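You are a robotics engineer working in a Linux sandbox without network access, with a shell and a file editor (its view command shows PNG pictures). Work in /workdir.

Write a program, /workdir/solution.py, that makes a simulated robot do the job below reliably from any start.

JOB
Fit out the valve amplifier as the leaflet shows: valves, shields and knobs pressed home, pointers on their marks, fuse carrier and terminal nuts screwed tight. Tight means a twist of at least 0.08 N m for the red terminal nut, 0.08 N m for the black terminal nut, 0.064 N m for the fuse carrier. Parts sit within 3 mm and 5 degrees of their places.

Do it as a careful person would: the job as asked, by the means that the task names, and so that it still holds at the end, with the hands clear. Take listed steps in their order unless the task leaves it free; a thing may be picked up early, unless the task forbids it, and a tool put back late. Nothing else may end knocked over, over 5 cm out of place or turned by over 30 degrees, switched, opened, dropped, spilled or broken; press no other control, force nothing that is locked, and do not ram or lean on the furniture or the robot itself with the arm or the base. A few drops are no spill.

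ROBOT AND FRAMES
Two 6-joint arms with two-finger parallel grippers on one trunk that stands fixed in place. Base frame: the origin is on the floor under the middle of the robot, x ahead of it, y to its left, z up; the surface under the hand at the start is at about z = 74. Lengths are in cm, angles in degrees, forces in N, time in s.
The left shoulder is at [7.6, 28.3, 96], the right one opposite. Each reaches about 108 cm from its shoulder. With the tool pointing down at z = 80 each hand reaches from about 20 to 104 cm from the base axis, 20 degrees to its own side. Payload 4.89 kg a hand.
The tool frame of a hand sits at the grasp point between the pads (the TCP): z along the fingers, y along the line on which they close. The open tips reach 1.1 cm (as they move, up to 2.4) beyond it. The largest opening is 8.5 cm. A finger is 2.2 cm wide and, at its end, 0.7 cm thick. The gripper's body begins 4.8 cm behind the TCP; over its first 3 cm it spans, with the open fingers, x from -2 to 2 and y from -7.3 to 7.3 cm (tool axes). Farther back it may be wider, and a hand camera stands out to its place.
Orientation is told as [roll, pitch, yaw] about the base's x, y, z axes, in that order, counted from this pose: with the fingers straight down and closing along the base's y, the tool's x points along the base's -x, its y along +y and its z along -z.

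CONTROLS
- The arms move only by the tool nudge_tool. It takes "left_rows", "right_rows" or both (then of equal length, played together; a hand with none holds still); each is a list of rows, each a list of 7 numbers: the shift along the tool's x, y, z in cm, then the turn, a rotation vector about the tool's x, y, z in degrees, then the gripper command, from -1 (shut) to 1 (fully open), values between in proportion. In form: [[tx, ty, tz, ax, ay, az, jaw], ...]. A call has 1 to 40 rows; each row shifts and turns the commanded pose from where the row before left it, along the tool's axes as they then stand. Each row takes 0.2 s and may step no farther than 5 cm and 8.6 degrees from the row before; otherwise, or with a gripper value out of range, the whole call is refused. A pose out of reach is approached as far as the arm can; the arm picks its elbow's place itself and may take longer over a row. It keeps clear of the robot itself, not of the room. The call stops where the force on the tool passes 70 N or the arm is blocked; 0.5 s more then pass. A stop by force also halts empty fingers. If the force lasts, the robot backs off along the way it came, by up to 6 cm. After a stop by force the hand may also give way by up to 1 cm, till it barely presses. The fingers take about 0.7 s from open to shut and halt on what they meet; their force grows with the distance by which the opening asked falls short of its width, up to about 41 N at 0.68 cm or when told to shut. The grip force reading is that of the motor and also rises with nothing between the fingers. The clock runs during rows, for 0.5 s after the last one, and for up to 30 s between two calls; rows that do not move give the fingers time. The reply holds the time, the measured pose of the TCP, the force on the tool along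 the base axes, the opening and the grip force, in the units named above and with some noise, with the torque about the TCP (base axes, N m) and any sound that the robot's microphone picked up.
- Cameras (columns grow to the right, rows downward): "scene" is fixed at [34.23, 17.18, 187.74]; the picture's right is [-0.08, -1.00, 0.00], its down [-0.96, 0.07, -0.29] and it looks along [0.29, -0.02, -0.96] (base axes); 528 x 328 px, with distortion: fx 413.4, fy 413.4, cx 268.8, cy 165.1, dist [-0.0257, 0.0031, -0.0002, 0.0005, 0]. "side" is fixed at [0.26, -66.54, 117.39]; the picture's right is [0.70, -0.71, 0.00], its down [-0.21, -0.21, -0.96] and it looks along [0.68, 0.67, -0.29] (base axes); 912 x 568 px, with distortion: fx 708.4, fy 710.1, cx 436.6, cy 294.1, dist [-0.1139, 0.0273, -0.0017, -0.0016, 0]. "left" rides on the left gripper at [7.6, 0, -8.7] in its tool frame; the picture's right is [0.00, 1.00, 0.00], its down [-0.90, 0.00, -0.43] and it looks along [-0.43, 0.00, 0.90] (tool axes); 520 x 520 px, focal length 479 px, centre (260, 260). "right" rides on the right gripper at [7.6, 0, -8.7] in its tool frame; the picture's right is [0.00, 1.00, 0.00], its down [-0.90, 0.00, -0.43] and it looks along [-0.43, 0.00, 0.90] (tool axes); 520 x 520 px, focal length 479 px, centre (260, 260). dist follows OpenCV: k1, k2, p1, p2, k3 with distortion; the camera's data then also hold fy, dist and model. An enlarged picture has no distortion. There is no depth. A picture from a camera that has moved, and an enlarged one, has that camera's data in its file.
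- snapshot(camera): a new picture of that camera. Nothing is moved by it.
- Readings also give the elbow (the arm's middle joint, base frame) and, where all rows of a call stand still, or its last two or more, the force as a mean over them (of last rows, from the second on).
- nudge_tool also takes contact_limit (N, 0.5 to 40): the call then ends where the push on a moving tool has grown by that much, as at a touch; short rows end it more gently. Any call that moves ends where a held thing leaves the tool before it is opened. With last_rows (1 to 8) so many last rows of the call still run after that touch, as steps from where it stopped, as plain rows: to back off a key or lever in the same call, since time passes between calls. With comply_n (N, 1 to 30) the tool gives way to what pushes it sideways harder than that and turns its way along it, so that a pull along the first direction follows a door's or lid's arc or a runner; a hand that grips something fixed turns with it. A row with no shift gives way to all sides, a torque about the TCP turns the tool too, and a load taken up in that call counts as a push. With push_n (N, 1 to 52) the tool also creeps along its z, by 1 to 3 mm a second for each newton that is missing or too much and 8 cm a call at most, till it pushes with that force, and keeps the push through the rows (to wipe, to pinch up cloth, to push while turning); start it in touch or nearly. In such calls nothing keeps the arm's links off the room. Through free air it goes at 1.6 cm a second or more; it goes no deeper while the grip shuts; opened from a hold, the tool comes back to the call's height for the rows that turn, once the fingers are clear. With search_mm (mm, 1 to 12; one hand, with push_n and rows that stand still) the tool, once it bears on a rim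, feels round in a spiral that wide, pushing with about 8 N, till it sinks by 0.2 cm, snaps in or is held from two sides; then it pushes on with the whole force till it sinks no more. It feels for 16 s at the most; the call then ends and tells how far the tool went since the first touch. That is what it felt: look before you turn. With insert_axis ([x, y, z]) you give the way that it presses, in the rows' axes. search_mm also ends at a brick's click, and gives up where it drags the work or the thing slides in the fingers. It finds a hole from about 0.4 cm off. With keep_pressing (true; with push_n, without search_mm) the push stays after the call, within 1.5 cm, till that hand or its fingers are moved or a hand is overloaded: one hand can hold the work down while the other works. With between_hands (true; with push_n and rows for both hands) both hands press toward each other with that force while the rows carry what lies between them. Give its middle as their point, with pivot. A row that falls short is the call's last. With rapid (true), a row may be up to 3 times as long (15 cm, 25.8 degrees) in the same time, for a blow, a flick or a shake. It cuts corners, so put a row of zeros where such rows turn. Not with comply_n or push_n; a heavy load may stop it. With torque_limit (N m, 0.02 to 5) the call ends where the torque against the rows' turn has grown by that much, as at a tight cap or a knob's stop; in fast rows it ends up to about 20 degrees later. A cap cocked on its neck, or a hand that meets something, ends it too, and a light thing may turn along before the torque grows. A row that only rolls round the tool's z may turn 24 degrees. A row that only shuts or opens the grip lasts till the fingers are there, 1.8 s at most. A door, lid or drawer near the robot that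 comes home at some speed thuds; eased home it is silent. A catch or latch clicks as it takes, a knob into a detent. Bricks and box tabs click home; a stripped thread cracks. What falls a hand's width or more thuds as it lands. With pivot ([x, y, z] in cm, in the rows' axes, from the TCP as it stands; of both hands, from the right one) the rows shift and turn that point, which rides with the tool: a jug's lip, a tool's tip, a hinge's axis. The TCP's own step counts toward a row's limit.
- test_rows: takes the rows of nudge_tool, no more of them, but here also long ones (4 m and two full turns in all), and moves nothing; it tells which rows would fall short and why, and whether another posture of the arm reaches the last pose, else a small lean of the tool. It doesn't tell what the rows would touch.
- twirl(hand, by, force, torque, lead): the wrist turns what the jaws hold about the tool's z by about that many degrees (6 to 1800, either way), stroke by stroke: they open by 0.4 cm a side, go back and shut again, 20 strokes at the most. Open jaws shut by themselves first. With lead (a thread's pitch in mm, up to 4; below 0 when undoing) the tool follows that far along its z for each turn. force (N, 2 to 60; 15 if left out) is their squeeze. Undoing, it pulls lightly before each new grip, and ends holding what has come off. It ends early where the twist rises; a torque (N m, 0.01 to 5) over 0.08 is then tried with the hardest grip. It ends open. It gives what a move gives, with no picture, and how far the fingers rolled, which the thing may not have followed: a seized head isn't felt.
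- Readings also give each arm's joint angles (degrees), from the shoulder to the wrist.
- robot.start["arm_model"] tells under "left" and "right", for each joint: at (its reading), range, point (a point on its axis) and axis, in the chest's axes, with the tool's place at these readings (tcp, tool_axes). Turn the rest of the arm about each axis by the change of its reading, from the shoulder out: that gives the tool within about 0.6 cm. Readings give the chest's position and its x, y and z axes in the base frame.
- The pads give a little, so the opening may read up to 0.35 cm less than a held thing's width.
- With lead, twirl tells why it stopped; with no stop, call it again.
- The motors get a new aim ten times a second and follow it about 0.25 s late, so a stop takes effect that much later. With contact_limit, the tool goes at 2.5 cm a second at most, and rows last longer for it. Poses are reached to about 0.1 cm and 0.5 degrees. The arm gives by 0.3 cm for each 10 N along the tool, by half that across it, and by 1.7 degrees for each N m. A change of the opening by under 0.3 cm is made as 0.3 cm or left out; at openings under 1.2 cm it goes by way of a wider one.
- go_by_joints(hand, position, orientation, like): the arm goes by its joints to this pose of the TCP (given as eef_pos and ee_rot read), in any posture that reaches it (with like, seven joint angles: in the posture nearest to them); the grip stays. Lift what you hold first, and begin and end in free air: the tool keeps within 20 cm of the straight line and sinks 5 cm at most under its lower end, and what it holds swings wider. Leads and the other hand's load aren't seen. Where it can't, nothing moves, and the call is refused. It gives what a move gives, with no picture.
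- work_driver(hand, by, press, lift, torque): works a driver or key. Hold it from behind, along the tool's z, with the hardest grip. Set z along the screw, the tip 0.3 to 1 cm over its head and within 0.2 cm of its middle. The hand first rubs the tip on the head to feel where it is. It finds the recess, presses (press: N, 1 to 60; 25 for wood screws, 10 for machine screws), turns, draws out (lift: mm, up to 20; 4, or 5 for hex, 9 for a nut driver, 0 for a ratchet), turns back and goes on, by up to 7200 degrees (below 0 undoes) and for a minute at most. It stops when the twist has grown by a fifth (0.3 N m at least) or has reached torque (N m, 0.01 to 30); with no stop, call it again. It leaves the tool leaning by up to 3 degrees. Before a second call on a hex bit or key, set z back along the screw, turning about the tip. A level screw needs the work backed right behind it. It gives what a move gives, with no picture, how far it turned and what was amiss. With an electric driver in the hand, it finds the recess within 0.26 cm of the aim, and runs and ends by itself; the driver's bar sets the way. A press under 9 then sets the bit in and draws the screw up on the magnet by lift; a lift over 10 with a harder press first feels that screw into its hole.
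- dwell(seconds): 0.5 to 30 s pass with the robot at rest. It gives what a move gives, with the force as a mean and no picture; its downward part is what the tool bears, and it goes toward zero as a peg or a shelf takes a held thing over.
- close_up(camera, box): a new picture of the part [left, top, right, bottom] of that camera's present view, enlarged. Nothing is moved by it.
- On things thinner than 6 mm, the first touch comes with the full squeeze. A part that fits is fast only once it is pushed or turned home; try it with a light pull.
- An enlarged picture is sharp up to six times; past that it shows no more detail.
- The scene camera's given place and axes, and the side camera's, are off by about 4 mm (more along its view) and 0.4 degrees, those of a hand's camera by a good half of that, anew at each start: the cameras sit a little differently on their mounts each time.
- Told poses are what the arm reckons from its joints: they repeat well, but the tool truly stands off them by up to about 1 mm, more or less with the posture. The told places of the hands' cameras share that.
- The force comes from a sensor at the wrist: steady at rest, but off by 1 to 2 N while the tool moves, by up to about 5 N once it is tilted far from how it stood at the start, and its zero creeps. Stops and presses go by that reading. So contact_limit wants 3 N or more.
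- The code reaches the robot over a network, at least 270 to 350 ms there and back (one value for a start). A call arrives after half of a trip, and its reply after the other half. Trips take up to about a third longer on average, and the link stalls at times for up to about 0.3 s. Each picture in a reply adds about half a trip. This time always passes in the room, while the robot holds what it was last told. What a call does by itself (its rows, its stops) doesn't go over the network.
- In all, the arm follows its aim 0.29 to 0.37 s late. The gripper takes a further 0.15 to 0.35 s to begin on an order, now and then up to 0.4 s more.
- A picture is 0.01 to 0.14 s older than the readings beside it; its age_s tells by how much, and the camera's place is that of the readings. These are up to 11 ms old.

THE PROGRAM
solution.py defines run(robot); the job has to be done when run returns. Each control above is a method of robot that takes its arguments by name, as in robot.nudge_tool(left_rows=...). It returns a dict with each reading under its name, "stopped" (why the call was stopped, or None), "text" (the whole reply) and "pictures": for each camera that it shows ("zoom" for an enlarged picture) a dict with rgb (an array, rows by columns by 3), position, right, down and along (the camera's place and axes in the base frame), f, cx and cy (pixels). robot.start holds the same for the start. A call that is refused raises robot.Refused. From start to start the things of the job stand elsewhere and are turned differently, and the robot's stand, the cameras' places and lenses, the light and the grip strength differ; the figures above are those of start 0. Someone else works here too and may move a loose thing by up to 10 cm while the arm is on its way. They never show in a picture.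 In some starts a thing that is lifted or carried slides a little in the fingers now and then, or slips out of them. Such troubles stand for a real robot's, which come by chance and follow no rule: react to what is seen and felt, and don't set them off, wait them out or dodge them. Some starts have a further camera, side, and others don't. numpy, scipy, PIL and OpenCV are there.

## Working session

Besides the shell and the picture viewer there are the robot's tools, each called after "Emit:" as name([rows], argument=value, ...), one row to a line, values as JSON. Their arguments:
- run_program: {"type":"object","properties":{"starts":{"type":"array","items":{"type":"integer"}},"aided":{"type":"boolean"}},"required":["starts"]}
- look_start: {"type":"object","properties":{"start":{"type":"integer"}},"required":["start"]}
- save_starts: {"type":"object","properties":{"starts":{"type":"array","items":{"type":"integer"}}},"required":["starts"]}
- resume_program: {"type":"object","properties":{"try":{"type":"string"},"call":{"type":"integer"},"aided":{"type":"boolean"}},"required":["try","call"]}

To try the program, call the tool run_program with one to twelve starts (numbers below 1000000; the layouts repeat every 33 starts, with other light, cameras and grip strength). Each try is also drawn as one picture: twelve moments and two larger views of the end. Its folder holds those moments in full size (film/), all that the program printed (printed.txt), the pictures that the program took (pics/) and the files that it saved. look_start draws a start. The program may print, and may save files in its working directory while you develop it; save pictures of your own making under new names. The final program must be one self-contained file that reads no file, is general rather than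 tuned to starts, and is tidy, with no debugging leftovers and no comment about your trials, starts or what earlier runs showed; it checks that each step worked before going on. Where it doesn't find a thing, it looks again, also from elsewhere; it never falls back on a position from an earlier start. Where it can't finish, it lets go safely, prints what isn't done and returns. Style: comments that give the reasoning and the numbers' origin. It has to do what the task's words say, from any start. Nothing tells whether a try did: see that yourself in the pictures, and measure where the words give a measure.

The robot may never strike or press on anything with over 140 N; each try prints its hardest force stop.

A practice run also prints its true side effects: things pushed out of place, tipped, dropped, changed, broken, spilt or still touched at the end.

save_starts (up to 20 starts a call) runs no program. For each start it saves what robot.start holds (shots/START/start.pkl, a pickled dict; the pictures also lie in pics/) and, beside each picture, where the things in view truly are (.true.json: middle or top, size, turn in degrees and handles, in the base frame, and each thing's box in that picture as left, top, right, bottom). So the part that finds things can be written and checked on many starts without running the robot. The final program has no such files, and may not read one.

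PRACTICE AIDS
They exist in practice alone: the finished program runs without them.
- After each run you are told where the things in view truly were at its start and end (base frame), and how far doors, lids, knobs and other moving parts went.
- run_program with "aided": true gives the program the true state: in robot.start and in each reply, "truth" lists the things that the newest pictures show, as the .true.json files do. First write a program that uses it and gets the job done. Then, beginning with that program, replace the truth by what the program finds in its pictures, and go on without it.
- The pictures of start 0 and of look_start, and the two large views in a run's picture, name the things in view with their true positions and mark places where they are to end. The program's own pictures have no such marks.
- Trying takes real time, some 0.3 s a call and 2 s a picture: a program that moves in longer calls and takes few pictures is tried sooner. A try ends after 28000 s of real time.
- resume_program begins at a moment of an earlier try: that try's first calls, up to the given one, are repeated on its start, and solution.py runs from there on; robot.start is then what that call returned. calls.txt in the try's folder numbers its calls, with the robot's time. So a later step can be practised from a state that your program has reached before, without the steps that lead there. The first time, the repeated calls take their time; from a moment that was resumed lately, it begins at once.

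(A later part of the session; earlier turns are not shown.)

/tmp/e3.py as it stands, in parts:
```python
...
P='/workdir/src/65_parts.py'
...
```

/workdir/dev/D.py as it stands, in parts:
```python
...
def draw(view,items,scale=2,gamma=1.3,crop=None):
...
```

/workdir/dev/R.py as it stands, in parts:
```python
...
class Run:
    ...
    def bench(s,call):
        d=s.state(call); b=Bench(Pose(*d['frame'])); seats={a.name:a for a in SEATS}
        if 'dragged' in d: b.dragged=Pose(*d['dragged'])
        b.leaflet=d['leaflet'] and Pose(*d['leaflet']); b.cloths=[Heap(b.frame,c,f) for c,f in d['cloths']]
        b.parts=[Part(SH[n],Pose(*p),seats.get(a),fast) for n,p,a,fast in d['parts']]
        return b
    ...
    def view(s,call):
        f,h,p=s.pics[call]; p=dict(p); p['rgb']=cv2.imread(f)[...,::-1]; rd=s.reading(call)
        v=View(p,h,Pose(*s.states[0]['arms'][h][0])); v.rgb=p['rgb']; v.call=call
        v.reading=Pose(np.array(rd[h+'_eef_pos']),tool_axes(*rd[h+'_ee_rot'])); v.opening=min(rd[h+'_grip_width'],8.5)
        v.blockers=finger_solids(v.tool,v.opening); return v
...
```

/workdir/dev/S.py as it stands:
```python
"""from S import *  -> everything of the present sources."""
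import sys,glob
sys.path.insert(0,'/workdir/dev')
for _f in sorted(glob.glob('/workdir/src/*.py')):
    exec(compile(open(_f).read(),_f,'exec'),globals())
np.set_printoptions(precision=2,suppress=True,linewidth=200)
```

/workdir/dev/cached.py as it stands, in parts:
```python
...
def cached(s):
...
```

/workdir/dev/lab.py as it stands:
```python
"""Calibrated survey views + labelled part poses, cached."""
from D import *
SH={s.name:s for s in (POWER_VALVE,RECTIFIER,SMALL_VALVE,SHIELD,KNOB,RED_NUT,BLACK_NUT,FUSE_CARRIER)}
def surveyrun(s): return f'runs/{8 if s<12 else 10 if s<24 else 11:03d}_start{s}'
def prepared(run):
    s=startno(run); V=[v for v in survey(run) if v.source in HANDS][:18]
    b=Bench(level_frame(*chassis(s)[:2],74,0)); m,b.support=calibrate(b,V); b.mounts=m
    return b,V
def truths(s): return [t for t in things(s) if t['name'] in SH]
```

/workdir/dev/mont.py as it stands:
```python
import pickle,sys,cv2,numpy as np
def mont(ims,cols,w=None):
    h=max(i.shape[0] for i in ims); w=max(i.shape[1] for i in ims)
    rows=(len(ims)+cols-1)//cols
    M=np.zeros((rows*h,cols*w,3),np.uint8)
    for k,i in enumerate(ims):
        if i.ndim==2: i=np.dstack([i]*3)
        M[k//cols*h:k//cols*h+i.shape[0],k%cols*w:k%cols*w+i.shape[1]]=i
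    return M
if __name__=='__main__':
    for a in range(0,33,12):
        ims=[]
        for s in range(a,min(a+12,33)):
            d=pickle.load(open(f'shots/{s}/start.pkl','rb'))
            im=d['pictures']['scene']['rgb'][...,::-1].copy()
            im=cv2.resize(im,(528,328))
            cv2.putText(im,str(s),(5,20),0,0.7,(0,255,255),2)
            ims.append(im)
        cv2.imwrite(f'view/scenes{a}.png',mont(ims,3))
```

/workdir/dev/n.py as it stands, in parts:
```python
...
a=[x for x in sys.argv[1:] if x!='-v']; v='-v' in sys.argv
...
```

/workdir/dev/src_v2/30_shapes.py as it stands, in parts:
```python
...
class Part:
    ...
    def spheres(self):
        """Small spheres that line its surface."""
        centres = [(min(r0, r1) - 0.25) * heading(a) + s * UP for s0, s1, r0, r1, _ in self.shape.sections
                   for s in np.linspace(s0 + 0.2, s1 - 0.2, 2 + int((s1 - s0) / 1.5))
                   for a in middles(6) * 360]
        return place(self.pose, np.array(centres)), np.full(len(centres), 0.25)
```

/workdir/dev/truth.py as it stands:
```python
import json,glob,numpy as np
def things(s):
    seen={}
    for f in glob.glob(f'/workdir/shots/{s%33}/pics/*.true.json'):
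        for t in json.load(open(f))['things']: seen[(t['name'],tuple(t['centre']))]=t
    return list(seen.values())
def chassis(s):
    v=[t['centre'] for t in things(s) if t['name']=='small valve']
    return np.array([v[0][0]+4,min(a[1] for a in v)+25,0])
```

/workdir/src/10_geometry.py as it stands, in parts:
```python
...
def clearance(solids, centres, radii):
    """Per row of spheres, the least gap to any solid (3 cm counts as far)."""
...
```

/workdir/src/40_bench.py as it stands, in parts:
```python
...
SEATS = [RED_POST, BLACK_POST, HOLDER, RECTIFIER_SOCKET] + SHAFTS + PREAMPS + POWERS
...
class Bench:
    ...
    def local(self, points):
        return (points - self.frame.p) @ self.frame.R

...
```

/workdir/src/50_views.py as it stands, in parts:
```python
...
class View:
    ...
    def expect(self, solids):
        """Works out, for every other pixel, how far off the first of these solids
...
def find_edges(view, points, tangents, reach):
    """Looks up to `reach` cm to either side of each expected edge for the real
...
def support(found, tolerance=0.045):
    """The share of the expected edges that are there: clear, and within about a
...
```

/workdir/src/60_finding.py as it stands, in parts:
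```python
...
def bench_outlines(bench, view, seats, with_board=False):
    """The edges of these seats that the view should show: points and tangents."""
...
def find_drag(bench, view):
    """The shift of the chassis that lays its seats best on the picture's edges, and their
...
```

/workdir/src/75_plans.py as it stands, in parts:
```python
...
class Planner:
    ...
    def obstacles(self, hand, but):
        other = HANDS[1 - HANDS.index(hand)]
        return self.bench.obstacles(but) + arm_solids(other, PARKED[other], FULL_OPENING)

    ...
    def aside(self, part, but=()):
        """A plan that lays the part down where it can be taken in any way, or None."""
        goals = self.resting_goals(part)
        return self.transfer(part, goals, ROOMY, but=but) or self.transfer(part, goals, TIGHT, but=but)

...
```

```bash
cd /workdir; cat dev/log.py dev/R.py dev/ed.py dev/dry.py dev/wo.py dev/cached.py; ls runs | tail -30; ls dev/cache | head -50
```

```text
# ---- development only: log every call ----
import pickle as _pickle, time as _time, traceback as _tb
np.set_printoptions(precision=2, suppress=True, linewidth=200)
_LOG = []
_NOTES = open("notes.txt", "w")
_LINK = []
_SHAPES = {s.name: s for s in (POWER_VALVE, RECTIFIER, SMALL_VALVE, SHIELD, KNOB, RED_NUT, BLACK_NUT, FUSE_CARRIER)}
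def _note(*a):
    t = _LINK[0].reading.get("t", 0) if _LINK else 0
    print(f"[{len(_LOG)} t{t:.0f}]", *a, file=_NOTES, flush=True)
_call = Link.call
def _logged(self, control, **arguments):
    _LINK[:] = [self]
    t0 = _time.time()
    reply = _call(self, control, **arguments)
    slim = {k: v for k, v in reply.items() if k != "pictures"}
    slim["pictures"] = {c: {k: v for k, v in p.items() if k != "rgb"} for c, p in reply.get("pictures", {}).items()}
    _LOG.append((control, arguments, slim, _time.time() - t0, _time.process_time()))
    h = arguments.get("hand") or next((h for h in HANDS if h + "_rows" in arguments), None)
    known = ("t:", "left_", "right_", "chest")
    extra = [r for r in reply["text"].splitlines() if not r.startswith(known) and "joints allow" not in r]
    if h and (extra or len(arguments) > 1):
        _note("    .", control[:5], h[0], {k: v for k, v in arguments.items() if k in ("push_n", "by")} or "", np.array(reply[h + "_eef_pos"]),
              "F", np.array(reply[h + "_ft_force"]), "w", reply[h + "_grip_width"], "; ".join(extra)[:260])
    return reply
Link.call = _logged
def _save():
    _pickle.dump(_LOG, open("log.pkl", "wb"))
def _wrap(owner, name, say):
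    old = owner[name] if isinstance(owner, dict) else getattr(owner, name)
    def new(*a, **k):
        r = old(*a, **k)
        s = say(r, *a, **k)
        if s: _note(s)
        return r
    if isinstance(owner, dict): owner[name] = new
    else: setattr(owner, name, new)
def _p(part): return f"{part.shape.name} {part.middle} ax{part.axis}"
def _slant(p):
    h = compose(inverse(p.put.tool), p.goal).R[:, 2]
    return "ends" if abs(h[1]) > .7 else round(float(np.degrees(np.arctan2(-h[0], -h[2]))))
def _plan(p): return p and f"{p.hand} slant {_slant(p)} lean {angle(p.pick.tool.R[:, 2], -UP):.0f} cost {p.cost:.1f} w {p.width}/{p.opening:.2f}"
def _inhand(r, held, views):
    r, e = r; d = compose(r.pose, inverse(held.pose))
    each = [round(support(part_edges(Part(r.shape, compose(views[0].tool, r.pose)), [v], 0.12)), 2) for v in views]
    return f"  in_hand({len(views)}) foot {r.pose.p} d {r.pose.p - held.pose.p} turn {Rotation.from_matrix(d.R).as_rotvec(degrees=True).round(1)} edges {each}"
_G = globals()
_wrap(_G, "calibrate", lambda r, b, v: f"calibrate {r[1]:.2f} {b.frame.p} yaw {bearing(b.frame.R[:, 0]):.2f}")
_wrap(_G, "find_leaflet", lambda r, b, v: f"leaflet {r[1]:.2f} {b.local(r[0].p)}")
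_wrap(_G, "find_parts", lambda r, b, v, w, *a: f"find_parts {len(r)} of {len(w)} " + ("; ".join(map(_p, r)) if len(w) < 5 else ""))
_wrap(_G, "measured", lambda r, b, p, v: f"  measured({len(v)}) {r[1]:.2f} {_p(r[0])} moved {length(r[0].middle - p.middle):.2f} mark {top_mark(r[0], v):.2f}")
_wrap(_G, "in_hand", _inhand)
_wrap(_G, "find_board", lambda r, v: f"board {r[1]:.2f}")
_wrap(_G, "seen_on_seat", lambda r, b, st, seat, v: f"  on_seat({len(v)}) {r[0].pose.p - b.home(st, seat).p} tilt {np.degrees(r[0].axis[:2]).round(1)} yaw {bearing(r[0].pose.R[:, 0]):.1f} edges {r[1]:.2f} bare {bareness(b, r[0], seat, v):.2f}")
_wrap(Scout, "side_views", lambda r, s, a, seat: "  side " + (f"{angle(r[0].camera.p - a.load().middle, compose(a.pose, CAMERA).p - a.load().middle):.0f} apart" if r else "NONE"))
_wrap(Bench, "drag_chassis", lambda r, b, by: f"DRAG {by.p} {bearing(by.R[:, 0]):.1f}")
_wrap(Scout, "confirm", lambda r, s, p, v: "  confirm " + ("unseen" if r is p else f"{r.middle - p.middle} {angle(r.axis, p.axis):.1f} merit {merit(s.bench, r, [v], support(part_edges(r, [v], 0.12))):.2f}"))
_wrap(Planner, "next_move", lambda r, *a: f"  plan {_plan(r[0])} straight {r[1]}")
_wrap(Arm, "take", lambda r, a, p: f"  take w {a.opening:.2f} off {p.middle[1]:.2f} {p.axis[1]:.2f}")
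_init = Trouble.__init__
def _trouble(self, *a):
    _init(self, *a); _note("TROUBLE", *a)
Trouble.__init__ = _trouble
def _state(job):
    b = job.bench; P = lambda a: (a.p, a.R)
    return dict(frame=P(b.frame), dragged=P(b.dragged), leaflet=b.leaflet and P(b.leaflet), cloths=[(h.corner, h.field < 0) for h in b.cloths],
                parts=[(p.shape.name, P(p.pose), p.seat and p.seat.name, p.fast) for p in b.parts], casts=job.scout.casts,
                arms={h: (P(a.mount), a.asked_opening) for h, a in job.arms.items()}, left=len(job.to_do), call=len(_LOG),
                random=RANDOM.bit_generator.state)
def _restore(job, d):
    b = job.bench; seats = {s.name: s for s in SEATS}
    b.frame, b.leaflet = Pose(*d["frame"]), d["leaflet"] and Pose(*d["leaflet"])
    b.dragged = Pose(*d.get('dragged', IDENTITY))
    b.cloths = [Heap(b.frame, c, f) for c, f in d["cloths"]]
    b.parts = [Part(_SHAPES[n], Pose(*p), seats.get(s), fast) for n, p, s, fast in d["parts"]]
    job.scout.casts = d["casts"]; job.to_do = job.to_do[len(job.to_do) - d["left"]:]
    for h, (m, o) in d["arms"].items(): job.arms[h].mount, job.arms[h].asked_opening = Pose(*m), o
    RANDOM.bit_generator.state = d["random"]
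_STATES = []
_fit = Job.fit
def _fit_logged(self, step, seat):
    _STATES.append(_state(self)); _pickle.dump(_STATES, open("states.pkl", "wb")); _save()
    _note(f"== {len(_STATES) - 1} {step.shape.name} -> {seat.name}")
    if len(_STATES) > _G.get("_LIMIT", 99): raise Trouble("dev limit")
    try:
        return _fit(self, step, seat)
    except Trouble:
        if not _G.get("_SKIP"): raise
        _note("SKIPPED")
Job.fit = _fit_logged
if "_RESUME" in _G:
    import base64 as _b64, zlib as _z
    _d = _pickle.loads(_z.decompress(_b64.b64decode(_RESUME)))
    def _work(self):
        _restore(self, _d)
        while self.to_do:
            self.fit(*self.to_do[0]); self.to_do.pop(0)
    Job.work = _work
_run = run
def run(robot):
    t0 = _time.time()
    try:
        _run(robot)
    except Exception:
        _note(_tb.format_exc()); print("CRASH", _tb.format_exc()[-300:])
    _note(f"end real {_time.time() - t0:.0f} cpu {_time.process_time():.0f}")
    _save()
"""helpers to rebuild what the program knew in a logged run"""
from D import *
SH={s.name:s for s in (POWER_VALVE,RECTIFIER,SMALL_VALVE,SHIELD,KNOB,RED_NUT,BLACK_NUT,FUSE_CARRIER)}
class Run:
    def __init__(s,name):
        s.dir=glob.glob('/workdir/runs/'+name)[0]; s.log=pickle.load(open(s.dir+'/log.pkl','rb')); s.states=pickle.load(open(s.dir+'/states.pkl','rb'))
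        files=sorted((f for f in glob.glob(s.dir+'/pics/*.png') if '/000_' not in f),key=lambda f:int(os.path.basename(f).split('_')[0]))
        s.pics={}; k=0
        for i,(c,a,r,*_) in enumerate(s.log):
            for n,p in r['pictures'].items(): s.pics[i+1]=(files[k],a.get('camera',n),p); k+=1
        s.notes=open(s.dir+'/notes.txt').read().splitlines()
    def state(s,call): return max((d for d in s.states if d['call']<=call),key=lambda d:d['call'],default=s.states[0])
    def bench(s,call):
        d=s.state(call); b=Bench(Pose(*d['frame'])); seats={a.name:a for a in SEATS}
        if 'dragged' in d: b.dragged=Pose(*d['dragged'])
        b.leaflet=d['leaflet'] and Pose(*d['leaflet']); b.cloths=[Heap(b.frame,c,f) for c,f in d['cloths']]
        b.parts=[Part(SH[n],Pose(*p),seats.get(a),fast) for n,p,a,fast in d['parts']]
        return b
    def reading(s,call):
        for i in range(call-1,-1,-1):
            if 'left_eef_pos' in s.log[i][2]: return s.log[i][2]
    def view(s,call):
        f,h,p=s.pics[call]; p=dict(p); p['rgb']=cv2.imread(f)[...,::-1]; rd=s.reading(call)
        v=View(p,h,Pose(*s.states[0]['arms'][h][0])); v.rgb=p['rgb']; v.call=call
        v.reading=Pose(np.array(rd[h+'_eef_pos']),tool_axes(*rd[h+'_ee_rot'])); v.opening=min(rd[h+'_grip_width'],8.5)
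        v.blockers=finger_solids(v.tool,v.opening); return v
    def calls(s,word):
        import re
        return [(int(re.match(r'\[(\d+)',l)[1]),l) for l in s.notes if word in l and l.startswith('[')]
def sub(f,a,b,cnt=1):
    s=open(f).read(); assert a in s,(f,a); open(f,'w').write(s.replace(a,b,cnt))
def between(f,a,b,new):
    s=open(f).read(); i=s.index(a); j=s.index(b,i) if b else len(s); open(f,'w').write(s[:i]+new+s[j:])
"""Kinematic dry run of the whole job, with perception stubbed."""
import sys,os,time; sys.path.insert(0,'/workdir/dev')
import cached as C, S
from fake import Fake
G=S.__dict__; globals().update({k:v for k,v in G.items() if not k.startswith('__')})
class F(Fake):
    width=0; job=None
    def nudge_tool(s,**kw):
        r=super().nudge_tool(**kw); r['stopped']=None; r['heard']='snap' if 'push_n' in kw else ''
        for h in HANDS:
            if h+'_rows' in kw and r[h+'_grip_width']<.01: r[h+'_grip_width']=s.width
        return r
    def twirl(s,hand,**k):
        s.r=dict(s.r); s.r[hand+'_grip_width']=2.9; s.r['stopped']='torque'; s.r['fingers rolled']=10; s.r['t']+=160; return s.r
G['measured']=lambda b,p,v:(Part(p.shape,shifted(p.pose,UP*max(0,-float_height(b,p.shape,stack([p.pose]))[0]))),.8); G['way_up_is_clear']=lambda *a:True; G['in_hand']=lambda h,v:(h,.8); G['bareness']=lambda *a:0
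G['seen_on_seat']=lambda b,st,seat,v:(Part(st.shape,b.home(st,seat)),.8); G['merit']=lambda *a:0
Scout.confirm=lambda s,p,v:p
def prep(s,v): v.depth=np.full((260,260),np.inf); return v
Scout.prepare=prep; Scout.put_right=lambda s,v,*a:prep(s,v); G['fitted']=lambda p,*a,**k:(p,0)
pick=Fitter.pick
def pk(s,part,plan): os.environ.get("V") and print("  pick",part.shape.name,s.bench.local(part.middle),part.axis,plan.hand,round(plan.cost,1),plan.width); s.arms['left'].link.robot.width=plan.width; return pick(s,part,plan)
Fitter.pick=pk
ti=Trouble.__init__
def tr(s,*a): ti(s,*a); print('   TROUBLE',*a,[f.name for f in __import__('traceback').extract_stack()][-6:-1])
Trouble.__init__=tr
for s in map(int,sys.argv[1:]):
    t0=time.time(); r=F(s,G); b=C.cached(s); job=Job(r); job.bench.__dict__.update(b.__dict__); job.scout.survey=lambda:None
    try: job.work(); job.finish()
    except Trouble as t: print('STOP',t)
    print(s,'left',len(job.to_do),'robot time',r.r['t'],'cpu',round(time.time()-t0),flush=True)
from cached import *
for s in map(int,sys.argv[1:]):
    b=cached(s); P=Planner(b)
    for p in b.parts:
        if clearance(b.cloths,*p.spheres())<0.7 or p.shape is FUSE_CARRIER:
            t=time.time(); a=P.aside(p)
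            try: w=P.way_out(p)
            except Trouble as e: w=str(e)
            print(s,p.shape.name,b.local(p.middle),p.axis,'aside',a and round(a.cost,1),'out',w if w is None or isinstance(w,str) else (w.hand,round(w.cost,1),w.goal.p-p.pose.p),'%.0fs'%(time.time()-t))
from lab import *
def cached(s):
    d=pickle.load(open(f'/workdir/dev/cache/{s}.pkl','rb')); b=Bench(Pose(*d['frame'])); b.leaflet=Pose(*d['leaflet'])
    b.parts=[Part(SH[n],Pose(*p)) for n,p in d['parts']]; b.cloths=[Heap(b.frame,c,f) for c,f in d['cloths']]
    b.mounts={h:Pose(*m) for h,m in d['mounts'].items()}
    for p in b.parts:
        t=min((t for t in truths(s) if t['name']==p.shape.name),key=lambda t:length(p.middle-t['centre']))
        a=p.axis
        if p.shape.length<2:
            a=np.cos(np.radians(t['tilt']))*UP+np.sin(np.radians(t['tilt']))*(heading(t['yaw']+90.) if t['tilt']>60 else heading(180.))
        elif t['tilt']>45: a=np.cos(np.radians(t['tilt']))*UP+np.sin(np.radians(t['tilt']))*unit(a*[1,1,0])
        else: a=UP
        p.pose=Pose(np.array(t['centre'])+[0,0,.03]-a*p.shape.length/2,axes_about(a,heading(t['yaw']+90.)))
    return b
def slant(p):
    h = compose(inverse(p.put.tool), p.goal).R[:, 2]
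    return "ends" if abs(h[1]) > .7 else round(float(np.degrees(np.arctan2(-h[0], -h[2]))))
011_start27
011_start28
011_start29
011_start30
011_start31
011_start32
012_start0
012_start12
012_start2
012_start23
013_start2
014_start3
014_start9
015_start34
015_start36
015_start37
015_start38
015_start39
015_start42
015_start43
015_start48
015_start49
015_start51
015_start52
015_start64
016_start18
017_start67
017_start70
017_start81
017_start84
0.pkl
1.pkl
10.pkl
11.pkl
12.pkl
13.pkl
14.pkl
15.pkl
16.pkl
17.pkl
18.pkl
19.pkl
2.pkl
20.pkl
21.pkl
22.pkl
23.pkl
24.pkl
25.pkl
26.pkl
27.pkl
28.pkl
29.pkl
3.pkl
30.pkl
31.pkl
32.pkl
4.pkl
5.pkl
6.pkl
7.pkl
8.pkl
9.pkl
```

```bash
cd /workdir; grep -v '    \. ' runs/017_start70/notes.txt | tail -60 | cut -c1-220; ls runs/017_start70; cat dev/n.py; cat dev/D.py | head -60
```

```text
[478 t1623]   on_seat(3) [-0.01  0.02 -0.04] tilt [ 0.  -0.1] yaw 0.1 edges 0.63 bare 0.15
[478 t1623] X LEAN B1S [ 0.1 -0.2] foot [-0.02  0.03 -0.05] edges 0.63
[486 t1649] X REGRIP w 2.84 F [0.2 1.  1.4] down 0.00 snap False
[495 t1672]   on_seat(3) [ 0.    0.01 -0.02] tilt [-0.  -0.1] yaw 0.1 edges 0.64 bare 0.12
[495 t1672] X LEAN B2 [ 0.  -0.1] foot [-0.01  0.03 -0.05] edges 0.64
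[495 t1672] == 13 power valve -> power socket 3
[499 t1681]   measured(2) 0.62 power valve [ 87.01 -33.66  75.89] ax[-0.42  0.9   0.08] moved 0.09 mark 0.50
[499 t1681]   plan right slant 60 lean 29 cost 1.3 w 2.9/4.00 straight True
[501 t1690]   confirm [0.04 0.01 0.  ] 0.9 merit 0.58
[503 t1697]   take w 2.88 off 0.02 -0.00
[504 t1698] TROUBLE the power valve has slipped out of the fingers
[508 t1706]   measured(2) 0.56 power valve [ 65.01 -48.14  75.54] ax[ 1.    0.   -0.03] moved 0.02 mark 0.50
[508 t1706]   plan None straight True
[508 t1706] TROUBLE no hand can get at the power valve
[512 t1715]   measured(2) 0.57 power valve [ 65.03 -48.13  75.57] ax[ 1.    0.   -0.03] moved 0.04 mark 0.50
[512 t1715]   plan None straight True
[512 t1715] TROUBLE no hand can get at the power valve
[516 t1724]   measured(2) 0.57 power valve [ 65.01 -48.15  75.54] ax[ 1.    0.01 -0.03] moved 0.04 mark 0.50
[516 t1724]   plan None straight True
[516 t1724] TROUBLE no hand can get at the power valve
[520 t1732]   measured(2) 0.56 power valve [ 65.02 -48.15  75.55] ax[ 1.    0.   -0.03] moved 0.01 mark 0.50
[520 t1732]   plan None straight True
[520 t1732] TROUBLE no hand can get at the power valve
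[524 t1741]   measured(2) 0.58 power valve [ 65.02 -48.16  75.55] ax[ 1.    0.   -0.03] moved 0.01 mark 0.50
[524 t1741]   plan None straight True
[524 t1741] TROUBLE no hand can get at the power valve
[528 t1749]   measured(2) 0.58 power valve [ 65.03 -48.14  75.54] ax[ 1.    0.01 -0.03] moved 0.03 mark 0.50
[528 t1749]   plan None straight True
[528 t1749] TROUBLE no hand can get at the power valve
[532 t1758]   measured(2) 0.59 power valve [ 65.02 -48.14  75.56] ax[ 1.    0.   -0.03] moved 0.03 mark 0.50
[532 t1758]   plan None straight True
[532 t1758] TROUBLE no hand can get at the power valve
[532 t1758] SKIPPED
[532 t1758] == 14 power valve -> power socket 4
[536 t1766]   measured(2) 0.57 power valve [ 65.02 -48.16  75.56] ax[ 1.    0.   -0.03] moved 0.03 mark 0.50
[536 t1766]   plan None straight True
[536 t1766] TROUBLE no hand can get at the power valve
[540 t1775]   measured(2) 0.57 power valve [ 65.02 -48.16  75.54] ax[ 1.    0.   -0.03] moved 0.02 mark 0.50
[540 t1775]   plan None straight True
[540 t1775] TROUBLE no hand can get at the power valve
[544 t1783]   measured(2) 0.59 power valve [ 65.02 -48.14  75.54] ax[ 1.    0.01 -0.03] moved 0.02 mark 0.50
[544 t1783]   plan None straight True
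[544 t1783] TROUBLE no hand can get at the power valve
[548 t1792]   measured(2) 0.58 power valve [ 65.02 -48.14  75.55] ax[ 1.    0.01 -0.03] moved 0.00 mark 0.50
[548 t1792]   plan None straight True
[548 t1792] TROUBLE no hand can get at the power valve
[552 t1800]   measured(2) 0.56 power valve [ 65.02 -48.14  75.55] ax[ 1.    0.01 -0.03] moved 0.01 mark 0.50
[552 t1800]   plan None straight True
[552 t1800] TROUBLE no hand can get at the power valve
[556 t1809]   measured(2) 0.57 power valve [ 65.02 -48.15  75.55] ax[ 1.    0.   -0.03] moved 0.01 mark 0.50
[556 t1809]   plan None straight True
[556 t1809] TROUBLE no hand can get at the power valve
[560 t1817]   measured(2) 0.57 power valve [ 65.01 -48.15  75.55] ax[ 1.    0.   -0.03] moved 0.01 mark 0.50
[560 t1817]   plan None straight True
[560 t1817] TROUBLE no hand can get at the power valve
[564 t1826]   measured(2) 0.57 power valve [ 65.   -48.15  75.53] ax[ 1.    0.01 -0.03] moved 0.02 mark 0.50
[564 t1826]   plan None straight True
[564 t1826] TROUBLE no hand can get at the power valve
[564 t1826] SKIPPED
[565 t1831] end real 3612 cpu 92
calls.txt
film
film.png
log.pkl
notes.txt
pics
printed.txt
solution.py
states.pkl
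"""n.py run [from to] [-v]: compact notes"""
import sys,re,glob
a=[x for x in sys.argv[1:] if x!='-v']; v='-v' in sys.argv
lo,hi=(int(a[1]),int(a[2])) if len(a)>2 else (0,10**9)
for l in open(glob.glob(f'/workdir/runs/{a[0]}')[0]+'/notes.txt'):
    m=re.match(r'\[(\d+) ',l)
    if m and not lo<=int(m[1])<=hi: continue
    l=re.sub(r"(left|right) joints allow a turn about the tool's z of: \[[^\]]*\];? ?",'',l.rstrip())
    l=re.sub(r"stopped in row (\d+) \(\w+ hand\): the force on the tool changed by as much as was asked.*",r'TOUCH r\1',l)
    l=re.sub(r'the \w+ tool went since the first touch','went',l); l=re.sub(' +',' ',l)
    if not v and re.search(r' w [\d.]+ ?$',l) and 'nudge' in l and 'push' not in l: continue
    print(l[:250])
from S import *
import pickle, time, os
from truth import things, chassis
from mont import mont
def survey(run):
    """views of a logged run, with the told tool pose and opening"""
    log=pickle.load(open(run+'/log.pkl','rb')); files=sorted(f for f in glob.glob(run+'/pics/*.png') if '/000_' not in f)
    out=[]; rd=None; k=0; note=None
    for c,a,r,*_ in log:
        if c=='note': note=a; continue
        if 'left_eef_pos' in r and c not in('snapshot','close_up'): rd=r
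        for name,p in r['pictures'].items():
            p=dict(p); p['rgb']=cv2.imread(files[k])[...,::-1]; h=a['camera']
            if h in HANDS:
                tool=Pose(np.array(rd[h+'_eef_pos']),tool_axes(*rd[h+'_ee_rot'])); o=min(rd[h+'_grip_width'],8.5)
                v=View(p,h); v.blockers=finger_solids(v.tool,o); v.opening=o; v.reply=r; v.before=rd
            else: v=View(p,h)
            v.note=note; v.rgb=p['rgb']; v.file=files[k]; out.append(v); k+=1
    return out
def startno(run): return int(run.split('start')[-1])
def start_scene(s):
    st=pickle.load(open(f'/workdir/shots/{s%33}/start.pkl','rb')); return View(st['pictures']['scene'],'scene')
def draw(view,items,scale=2,gamma=1.3,crop=None):
    im=cv2.resize((255*(view.rgb[...,::-1]/255.)**(1/gamma)).astype(np.uint8),None,fx=scale,fy=scale,interpolation=cv2.INTER_CUBIC)
    for pts,col in items:
        for u,v in (view.project(pts.reshape(-1,3))[0]+0.5)*scale-0.5:
            if abs(u)<1e4 and abs(v)<1e4: cv2.circle(im,(int(u*16),int(v*16)),12,col,-1,cv2.LINE_AA,4)
    if crop is not None:
        c,w=crop; (u,v),d=view.project(c); h=w/2*view.f/d*scale
        M=np.array([[200/h,0,200-(u+.5)*scale*200/h],[0,200/h,200-(v+.5)*scale*200/h]]); im=cv2.warpAffine(im,M,(400,400),flags=cv2.INTER_AREA)
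    return im
```

```bash
cd /workdir; python dev/n.py 017_start70 495 509 -v; cd dev; cat > t7.py <<'E'
from R import *
r=Run('017_start70')
ims=[cv2.imread(r.pics[c][0]) for c in (502,506,508) if c in r.pics]
print([c for c in r.pics if 495<c<512])
cv2.imwrite('/workdir/view/a.png',np.hstack([cv2.imread(r.pics[c][0]) for c in [c for c in r.pics if 498<c<510][:3]]))
E
python t7.py
```

```text
[495 t1672] on_seat(3) [ 0. 0.01 -0.02] tilt [-0. -0.1] yaw 0.1 edges 0.64 bare 0.12
[495 t1672] X LEAN B2 [ 0. -0.1] foot [-0.01 0.03 -0.05] edges 0.64
[495 t1672] == 13 power valve -> power socket 3
[499 t1681] measured(2) 0.62 power valve [ 87.01 -33.66 75.89] ax[-0.42 0.9 0.08] moved 0.09 mark 0.50
[499 t1681] plan right slant 60 lean 29 cost 1.3 w 2.9/4.00 straight True
[501 t1690] confirm [0.04 0.01 0. ] 0.9 merit 0.58
[502 t1695] . nudge r [ 86.59 -31.87 77.5 ] F [-0.5 0.5 -1. ] w 3.96
[503 t1697] take w 2.88 off 0.02 -0.00
[504 t1698] . nudge r [ 86.6 -31.89 82.64] F [-0.8 0.9 -1.5] w 0.0 stopped in row 6 (right hand): the held thing left the tool; the commanded pose is now the measured one
[504 t1698] TROUBLE the power valve has slipped out of the fingers
[508 t1706] measured(2) 0.56 power valve [ 65.01 -48.14 75.54] ax[ 1. 0. -0.03] moved 0.02 mark 0.50
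[508 t1706] plan None straight True
[508 t1706] TROUBLE no hand can get at the power valve
[497, 499, 501, 506, 508, 510]
```

View /workdir/view/a.png

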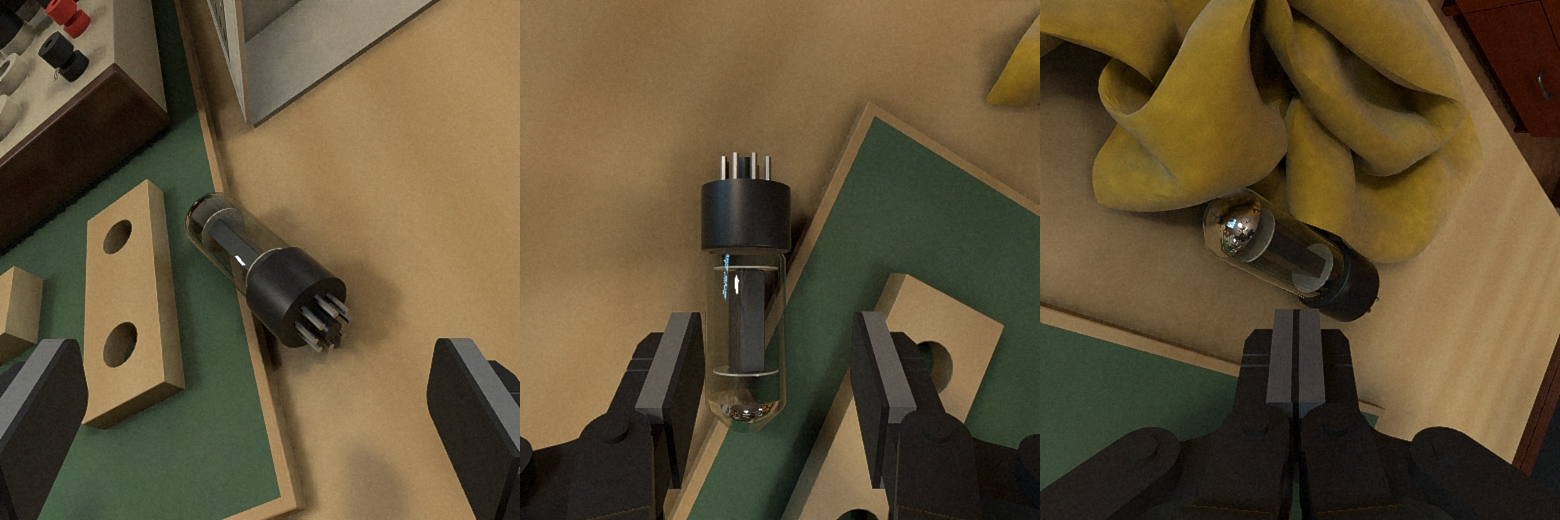

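```bash
cd /workdir/dev; cat > wo2.py <<'E'
from cached import *
for s in map(int,sys.argv[1:]):
    b=cached(s); P=Planner(b)
    for p in b.parts:
        c=clearance(b.cloths,*p.spheres())
        if c<1.5:
            t=time.time(); a=P.aside(p)
            print(s,p.shape.name,b.local(p.middle),p.axis,'cloth %.1f'%c,'aside',a and (round(a.cost,1),a.width,round(a.opening,2)),'%.0fs'%(time.time()-t),flush=True)
E
(python wo2.py 0 1 2 3 4 5 6 7 8 9 10 11 12 13 14 15 > /tmp/a.txt &  python wo2.py 16 17 18 19 20 21 22 23 24 25 26 27 28 29 30 31 32 > /tmp/b.txt; wait); cat /tmp/a.txt /tmp/b.txt; cat cloth.py | head -30
```

```text
0 fuse carrier [-10.46  44.42   1.01] [-1.   -0.07  0.  ] cloth 0.6 aside (np.float64(1.8), np.float64(1.77), np.float64(2.37)) 1s
2 valve shield [  6.53 -42.39   1.96] [ 0.22 -0.96 -0.17] cloth 0.3 aside (np.float64(0.6), np.float64(2.77), np.float64(3.87)) 1s
2 power valve [ -2.87 -43.6    1.96] [0.6  0.79 0.07] cloth -0.5 aside (np.float64(0.5), np.float64(2.9), np.float64(4.0)) 2s
4 power valve [ -8.   -46.13   1.69] [ 1.    0.01 -0.03] cloth -0.5 aside None 3s
5 power valve [ -5.86 -41.5    2.08] [-0.51  0.85  0.14] cloth -0.0 aside (np.float64(0.5), np.float64(2.9), np.float64(4.0)) 2s
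6 power valve [  2.35 -41.26   2.24] [-0.44  0.89  0.14] cloth 0.4 aside (np.float64(0.3), np.float64(2.9), np.float64(4.0)) 2s
10 power valve [ -6.45 -41.4    2.18] [0.49 0.86 0.14] cloth 1.4 aside (np.float64(0.4), np.float64(2.9), np.float64(4.0)) 2s
11 power valve [  0.41 -45.88   1.71] [ 0.99 -0.16 -0.03] cloth -0.1 aside (np.float64(3.6), np.float64(3.26), np.float64(3.46)) 1s
12 valve shield [ -5.89 -44.08   1.93] [ 0.44 -0.89 -0.12] cloth -0.4 aside (np.float64(0.6), np.float64(2.77), np.float64(3.87)) 1s
13 valve shield [ -6.89 -44.03   1.39] [0.99 0.1  0.  ] cloth 1.0 aside (np.float64(1.3), np.float64(2.77), np.float64(3.87)) 1s
16 rectifier valve [ 5.04 49.56  2.04] [0.99 0.1  0.07] cloth -0.1 aside (np.float64(0.9), np.float64(3.26), np.float64(4.36)) 2s
16 power valve [ -1.81 -43.14   2.04] [-0.67  0.74  0.09] cloth -0.3 aside (np.float64(0.4), np.float64(2.9), np.float64(4.0)) 3s
18 valve shield [  1.16 -43.44   1.47] [-0.97 -0.25  0.  ] cloth 0.8 aside (np.float64(1.3), np.float64(2.77), np.float64(3.87)) 1s
18 power valve [  7.85 -40.14   2.37] [-0.39 -0.92 -0.1 ] cloth 0.3 aside (np.float64(0.5), np.float64(2.9), np.float64(4.0)) 2s
19 power valve [  8.07 -45.54   1.6 ] [ 0.98 -0.21 -0.05] cloth -0.4 aside (np.float64(0.3), np.float64(2.9), np.float64(4.0)) 1s
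25 power valve [ 0.36 48.28  1.65] [ 0.98  0.21 -0.03] cloth -0.7 aside (np.float64(1.2), np.float64(2.9), np.float64(4.0)) 1s
25 power valve [  5.91 -42.12   2.25] [-0.05 -0.98 -0.17] cloth -0.5 aside (np.float64(0.3), np.float64(2.9), np.float64(4.0)) 2s
26 power valve [ -2.21 -40.47   2.15] [-0.59  0.8   0.  ] cloth 1.2 aside (np.float64(0.5), np.float64(2.9), np.float64(4.0)) 2s
27 power valve [ 0.9  46.02  1.7 ] [-0.09 -1.   -0.03] cloth -0.1 aside (np.float64(0.7), np.float64(2.9), np.float64(3.4)) 7s
30 power valve [  8.76 -47.78   1.81] [-0.99  0.13 -0.02] cloth 0.3 aside (np.float64(0.7), np.float64(3.26), np.float64(4.36)) 1s
30 power valve [  5.96 -43.98   1.81] [ 0.99  0.15 -0.03] cloth 0.9 aside (np.float64(2.2), np.float64(2.9), np.float64(3.5)) 1s
31 power valve [-11.14 -45.91   1.65] [ 0.88 -0.48 -0.03] cloth -1.0 aside (np.float64(0.5), np.float64(3.26), np.float64(4.36)) 1s
from R import *
# deepest intrusion of hand/arm into the cloth heaps at the end of each call
for name in sys.argv[1:]:
    r=Run(name); b=r.bench(50); out=[]
    for i,(c,a,rep,*_) in enumerate(r.log):
        for h in HANDS:
            if h+'_rows' in a:
                p=Pose(np.array(rep[h+'_eef_pos']),tool_axes(*rep[h+'_ee_rot'])); cs,rs=hand_spheres(min(8.5,rep[h+'_grip_width']))
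                ac,ar=arm_spheres(h,stack([p]))
                g=clearance(b.cloths,np.concatenate([place(stack([p]),cs),ac],-2),np.append(rs,ar))[0]
                if g<0.5: out.append(f'{i+1}{h[0]}:{g:.1f}')
    print(name,len(b.cloths),' '.join(out))
```

```bash
cd /workdir; grep -B1 -A1 DRAG runs/01[5-7]*/notes.txt | cut -c1-210; cat dev/moved2.py | head -30; cat dev/e10.py
```

```text
runs/017_start84/notes.txt-[203 t922]   in_hand(1) foot [0.04 0.   2.86] d [0.02 0.   0.02] turn [0.  0.1 0.5] edges [0.85]
runs/017_start84/notes.txt:[205 t928] DRAG [0.07 0.33 0.  ] -0.3
runs/017_start84/notes.txt-[206 t933]   side 88 apart
--
runs/017_start84/notes.txt-[229 t994]   take w 2.49 off -0.02 -0.00
runs/017_start84/notes.txt:[233 t1007] DRAG [-0.02 -0.4   0.  ] 0.1
runs/017_start84/notes.txt-[233 t1007]   in_hand(1) foot [-0.05  0.01  2.87] d [0.01 0.01 0.01] turn [-0.  -0.   9.4] edges [0.9]
--
runs/017_start84/notes.txt-[260 t1064]   in_hand(1) foot [-0.13 -0.03  3.74] d [-0.08 -0.03 -0.01] turn [ 0.2 -1.3  0. ] edges [0.74]
runs/017_start84/notes.txt:[262 t1070] DRAG [-0.06  0.5   0.  ] 0.1
runs/017_start84/notes.txt-[263 t1076]   side 88 apart
runs/017_start84/notes.txt-[263 t1076]   in_hand(2) foot [-0.09 -0.03  3.69] d [-0.04 -0.03 -0.06] turn [ 0.2 -1.4  0. ] edges [0.72, 0.56]
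runs/017_start84/notes.txt:[265 t1077] DRAG [-0.07 -0.44  0.  ] -0.0
runs/017_start84/notes.txt-[265 t1077]   in_hand(1) foot [-0.13 -0.03  3.68] d [-0.03  0.   -0.01] turn [ 0.1 -0.5  0. ] edges [0.67]
--
runs/017_start84/notes.txt-[560 t1846]   take w 2.77 off 0.05 0.00
runs/017_start84/notes.txt:[564 t1855] DRAG [ 0.39 -0.03  0.  ] -0.2
runs/017_start84/notes.txt-[564 t1855]   in_hand(1) foot [3.46 0.06 5.08] d [ 0.11  0.06 -0.09] turn [ 0.1  1.4 -0.1] edges [0.35]
--
runs/017_start84/notes.txt-[617 t1985]   in_hand(1) foot [ 4.08 -0.01  4.16] d [-0.02 -0.01 -0.04] turn [ 0.2  0.3 -0.3] edges [0.67]
runs/017_start84/notes.txt:[619 t1991] DRAG [-0.25  0.2   0.  ] -0.5
runs/017_start84/notes.txt-[620 t1998]   side 86 apart
runs/017_start84/notes.txt-[620 t1998]   in_hand(2) foot [ 4.09 -0.02  4.14] d [-0.01 -0.02 -0.06] turn [ 0.2  0.1 -0.4] edges [0.64, 0.57]
runs/017_start84/notes.txt:[622 t1999] DRAG [ 0.25 -0.23  0.  ] 0.5
runs/017_start84/notes.txt-[622 t1999]   in_hand(1) foot [ 4.1  -0.01  4.13] d [ 0.01  0.01 -0.01] turn [-0.   0.3  0.1] edges [0.7]
from R import *
import re
_fd=find_drag
def fd(b,v):
    t=time.time(); r=_fd(b,v); print(f'  call {v.call} drag',r[0].p[:2],'%.1f'%bearing(r[0].R[:,0]),'edges %.2f'%r[1],'%.1fs'%(time.time()-t)); return r
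Scout.put_right.__globals__['find_drag']=fd
for name in sys.argv[1:]:
    r=Run(name); heads=r.calls('== '); dragged=IDENTITY; print(name)
    for c,l in sorted(r.calls('on_seat(')+r.calls('in_hand')):
        if name.endswith('34') and c>1000: continue
        m=re.search(r'== \d+ (.*) -> (.*)',[l for c0,l in heads if c0<c][-1]); seat={a.name:a for a in SEATS}[m[2]]
        b=r.bench(c-1); b.drag_chassis(dragged); v=r.view(c); sc=Scout(None,b,None); sc.casts=r.states[0]['casts']
        step=[s for s in STEPS if s.shape is SH[m[1]]][0]
        home=b.home(step,seat)
        if 'in_hand' in l: home=shifted(home,(step.rim-step.home+HOVER)*UP)
        sc.put_right(v,seat,Part(step.shape,home).solids())
        if b.dragged is not dragged and length(b.dragged.p-dragged.p)>0: print('   -> now',b.dragged.p[:2],'%.1f'%bearing(b.dragged.R[:,0]))
        dragged=b.dragged
# experiment: plain pushes, stereo, regrip
_K = [0]
def _lean(job, part, step, tag):
    sc, b = job.scout, job.bench
    views = []
    for v in itertools.islice(sc.views_of(part.middle, CLOSE), 3):
        v = sc.put_right(v, part.seat); v.expect(b.obstacles(but=[part])); views.append(v)
    seen, e = seen_on_seat(b, step, part.seat, views)
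    seen, e = fitted(seen, views, [0.2, 0.2, 0.3, .1, .1, .01])
    _note(f"X LEAN {tag} {np.degrees(seen.axis[:2]).round(1)} foot {seen.pose.p - b.home(step, part.seat).p} edges {e:.2f}")
    part.pose = seen.pose
def _insert(self, arm, plan, step, seat):
    snaps, travel = self.link.snaps, step.rim - step.home - step.thread
    arm.travel(raised(arm.hand, plan.put.tool, plan.put.tool.p[2] + travel + HOVER))
    for attempt in range(3):
        start = self.line_up(arm, step, seat, True)
        lean = angle(start.R[:, 2], -UP); u = unit(start.R[:, 2] * [1, 1, 0]) if lean > 5 else X
        sunk = lambda: start.p[2] - arm.pose.p[2] - HOVER
        say = lambda tag: f"{tag}:{sunk():.2f}({dot(arm.pose.p - start.p, u):+.2f},{dot(arm.pose.p - start.p, np.cross(UP, u)):+.2f})" + "S" * (self.link.snaps > snaps)
        arm.feel(start, shifted(start, -(HOVER + travel + 0.3) * UP), 0.2 if travel < 3 else 0.3)
        out = [say("feel")]
        for force in (6, 10, 15)[:1 if step.thread else 3]:
            if sunk() < travel - 0.2 and self.link.snaps == snaps:
                arm.push(force); out.append(say(force))
        if sunk() < 0.15:
            arm.push(7, search_mm=4); out.append(say("search"))
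        self.variant = None
        if step.shape.large and step.shape is not SHIELD and lean > 10:
            _K[0] += 1; self.variant = "AB"[_K[0] % 2]; self.u = u
        if not step.thread and self.variant != "A" and self.link.snaps == snaps and sunk() > 0.15:
            arm.push(30); out.append(say(30))
        _note(f"X {step.shape.name} L{lean:.0f} travel {travel:.2f} {self.variant}", *out)
        if self.link.snaps > snaps or sunk() > 0.15:
            part = self.leave(arm, seat)
            part.fast = self.link.snaps > snaps and not step.thread
            return part
        arm.move(start)
    raise Trouble("no way in")
Fitter.insert = _insert
_fetch = Job.fetch
def _fetch2(self, step, seat):
    self.fitter.variant = None
    _fetch(self, step, seat)
    part, f = self.bench.on_seat(step, seat), self.fitter
    if part and f.variant:
        _lean(self, part, step, f.variant + "1" + "S" * part.fast)
        snaps, height, width = self.link.snaps, 6.3 if step.shape is POWER_VALVE else 6.3, 2.9 if step.shape is POWER_VALVE else 4.18
        if step.shape is RECTIFIER: height, width = 8.9, 3.0
        foot = self.bench.foot_of(seat) + (part.pose.p[2] - self.bench.foot_of(seat)[2]) * UP
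        tilt = angle(part.axis, UP)
        closing = unit(part.axis * [1, 1, 0]) if tilt > 1 else f.u
        arm = f.come_down(part, (part.pose.p + height * part.axis) if part.fast else foot + height * UP, width, closing=closing)
        arm.grip(0); out = [f"w {arm.opening:.2f} F {arm.read('ft_force')}"]
        if part.fast and tilt > 1:
            R = turn(tilt * unit(np.cross(part.axis, UP))); about = foot + 0.6 * UP; p0 = arm.pose
            goal = Pose(about + R @ (p0.p - about), p0.R)
            arm.nudge(arm.rows(paced(line(p0, goal), 0.06)), contact_limit=6)
            out.append(f"moved {arm.pose.p - p0.p} of {goal.p - p0.p} F {arm.read('ft_force')} T {arm.read('torque')}")
        z = arm.pose.p[2]; arm.push(30); out.append(f"down {z - arm.pose.p[2]:.2f} snap {self.link.snaps > snaps}")
        _note("X REGRIP", *out)
        part.fast = part.fast or self.link.snaps > snaps
        arm.grip(width + 1.1); f.withdraw(arm)
        _lean(self, part, step, f.variant + "2")
Job.fetch = _fetch2
LEAN_TOLERANCE = 9
_survey = Scout.survey
def _work2(self):
    self.scout.survey()
    for k, shape in enumerate((FUSE_CARRIER, POWER_VALVE, SHIELD)):
        lying = [p for p in self.bench.loose(shape) if abs(p.axis[2]) < 0.5]
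        lying.sort(key=lambda p: clearance(self.bench.cloths, *p.spheres()))
        try:
            if lying and self.scout.examine(part := lying[0]) and (plan := self.planner.way_out(part)):
                p0, a0 = part.middle, part.axis
                self.fitter.draw_out(part, plan); want = part.middle - p0
                ok = self.scout.examine(part)
                _note(f"X DRAW {shape.name} axis {a0} want {want} got {part.middle - p0} turned {angle(a0, part.axis):.0f} found {ok}")
        except Trouble:
            self.free_hands()
    while self.to_do:
        self.fit(*self.to_do[0]); self.to_do.pop(0)
Job.work = _work2
```

```bash
cd /workdir; python dev/n.py 017_start84 520 580 | cut -c1-200; cat runs/017_start84/printed.txt | tail -5; ls runs/017_start84
```

```text
[520 t1755] . nudge l [76.16 2.1 86.98] F [-0.9 -0.1 0.4] w 2.83 TOUCH r15
[521 t1757] . nudge l {'push_n': 6} [76.17 2.11 86.9 ] F [-1.2 1.3 5.9] w 2.83
[523 t1761] . nudge l {'push_n': 10} [76.14 2.08 86.66] F [-1.9 0.2 9.8] w 2.83
[525 t1765] . nudge l {'push_n': 15} [76.15 2.07 86.58] F [-3.2 0.2 14.7] w 2.83
[526 t1766] X power valve L46 travel 1.10 A feel:0.32(-0.03,-0.03) 6:0.40(-0.04,-0.02) 10:0.63(-0.01,-0.04) 15:0.71(-0.03,-0.05)
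[529 t1770] on_seat(1) [-0.05 -0.09 0.58] tilt [-3.2 -3.8] yaw -0.4 edges 0.66 bare 0.26
[536 t1785] on_seat(3) [ 0.02 -0. 0.46] tilt [-3.1 -3.9] yaw -0.3 edges 0.72 bare 0.15
[536 t1785] X LEAN A1 [-3.1 -3.9] foot [ 0.02 -0. 0.47] edges 0.72
[540 t1797] . nudge l [77.22 3.16 91.5 ] F [-0.5 0. -0.2] w 4.0 TOUCH r17
[540 t1797] TROUBLE the hand met something on its way to the power valve
[543 t1802] on_seat(1) [ 0.06 -0.08 0.11] tilt [-2.2 -4.8] yaw -0.2 edges 0.69 bare 0.14
[547 t1814] . nudge l [76.88 2.19 92.64] F [-0.4 0.3 0. ] w 0.0 TOUCH r23
[548 t1816] . nudge l {'push_n': 49} [77.17 2.39 92.15] F [-0.8 5.8 48.9] w 0.0 heard: snap
[551 t1820] on_seat(1) [-0.03 0.03 0.02] tilt [ 0.1 -3.2] yaw -0.1 edges 0.65 bare 0.23
[551 t1820] == 13 power valve -> power socket 3
[556 t1834] measured(2) 0.56 power valve [ 71.44 -34.87 76.42] ax[ 0.99 -0.15 -0.01] moved 0.08 mark 0.50
[556 t1834] plan right slant 45 lean 46 cost 1.1 w 2.9/4.00 straight True
[558 t1839] confirm [ 0.01 -0.04 0.01] 0.3 merit 0.44
[560 t1846] take w 2.77 off 0.05 0.00
[564 t1855] DRAG [ 0.39 -0.03 0. ] -0.2
[564 t1855] in_hand(1) foot [3.46 0.06 5.08] d [ 0.11 0.06 -0.09] turn [ 0.1 1.4 -0.1] edges [0.35]
[567 t1868] side 93 apart
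[567 t1868] in_hand(2) foot [3.18 0. 6.01] d [-0.17 0. 0.84] turn [ 0.2 -1. -0.2] edges [0.6, 0.71]
[569 t1870] in_hand(1) foot [ 3.17 -0.02 6.02] d [-0.01 -0.03 0.01] turn [ 0.2 -0.2 -0.2] edges [0.61]
[570 t1874] . nudge r [75.53 -3.43 87.72] F [ 0.5 -1. -0.6] w 2.77 TOUCH r13
[571 t1876] . nudge r {'push_n': 6} [75.51 -3.43 87.52] F [ 0.9 -1.2 5.1] w 2.77
[573 t1880] . nudge r {'push_n': 10} [75.47 -3.43 87.26] F [ 0.1 -1.7 9.8] w 2.77
[575 t1884] . nudge r {'push_n': 15} [75.49 -3.43 87.15] F [-2.2 -1.7 14.8] w 2.77
[577 t1888] . nudge r {'push_n': 30} [75.53 -3.38 86.66] F [-0.4 0.3 29.7] w 2.77 heard: snap
[578 t1889] X power valve L44 travel 1.10 B feel:0.11(-0.03,-0.04) 6:0.31(-0.06,-0.04) 10:0.56(-0.05,-0.02) 15:0.67(-0.05,-0.02) 30:1.16(-0.00,-0.00)S
The amplifier is fitted out.
calls.txt
film
film.png
log.pkl
notes.txt
pics
printed.txt
solution.py
states.pkl
```

```bash
cd /workdir/dev; cat > t7.py <<'E'
from R import *
r=Run('017_start84')
ims=[]
for c in (551,564,569):
    b=r.bench(553); v=r.view(c); v.expect(b.obstacles(but=SEATS)); o=bench_outlines(b,v,SEATS)
    print(c,len(o[0]),support([find_edges(v,*o,0.25)],0.1),[np.round(x,2) for x in (find_drag(b,v)[0].p,find_drag(b,v)[1])])
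    ims.append(draw(v,[(o[0],(0,255,0))],scale=1.3))
cv2.imwrite('/workdir/view/a.png',np.hstack(ims))
print([ (d['call'],d['dragged'][0]) for d in r.states])
E
python t7.py
```

```text
551 199 0.6211420826798161 [array([0.19, 0.  , 0.  ]), np.float64(0.62)]
564 159 0.4100787602363987 [array([ 0.38, -0.03,  0.  ]), np.float64(0.54)]
569 165 0.4012653404685959 [array([ 0.33, -0.04,  0.  ]), np.float64(0.61)]
[(72, array([0., 0., 0.])), (93, array([0., 0., 0.])), (114, array([0., 0., 0.])), (158, array([0., 0., 0.])), (187, array([0., 0., 0.])), (219, array([0.07, 0.33, 0.  ])), (247, array([ 0.06, -0.07,  0.  ])), (277, array([-0.07, -0.02,  0.  ])), (304, array([-0.07, -0.02,  0.  ])), (342, array([-0.07, -0.02,  0.  ])), (392, array([-0.07, -0.02,  0.  ])), (459, array([-0.07, -0.02,  0.  ])), (501, array([-0.07, -0.02,  0.  ])), (551, array([-0.07, -0.02,  0.  ])), (605, array([ 0.31, -0.05,  0.  ]))]
```

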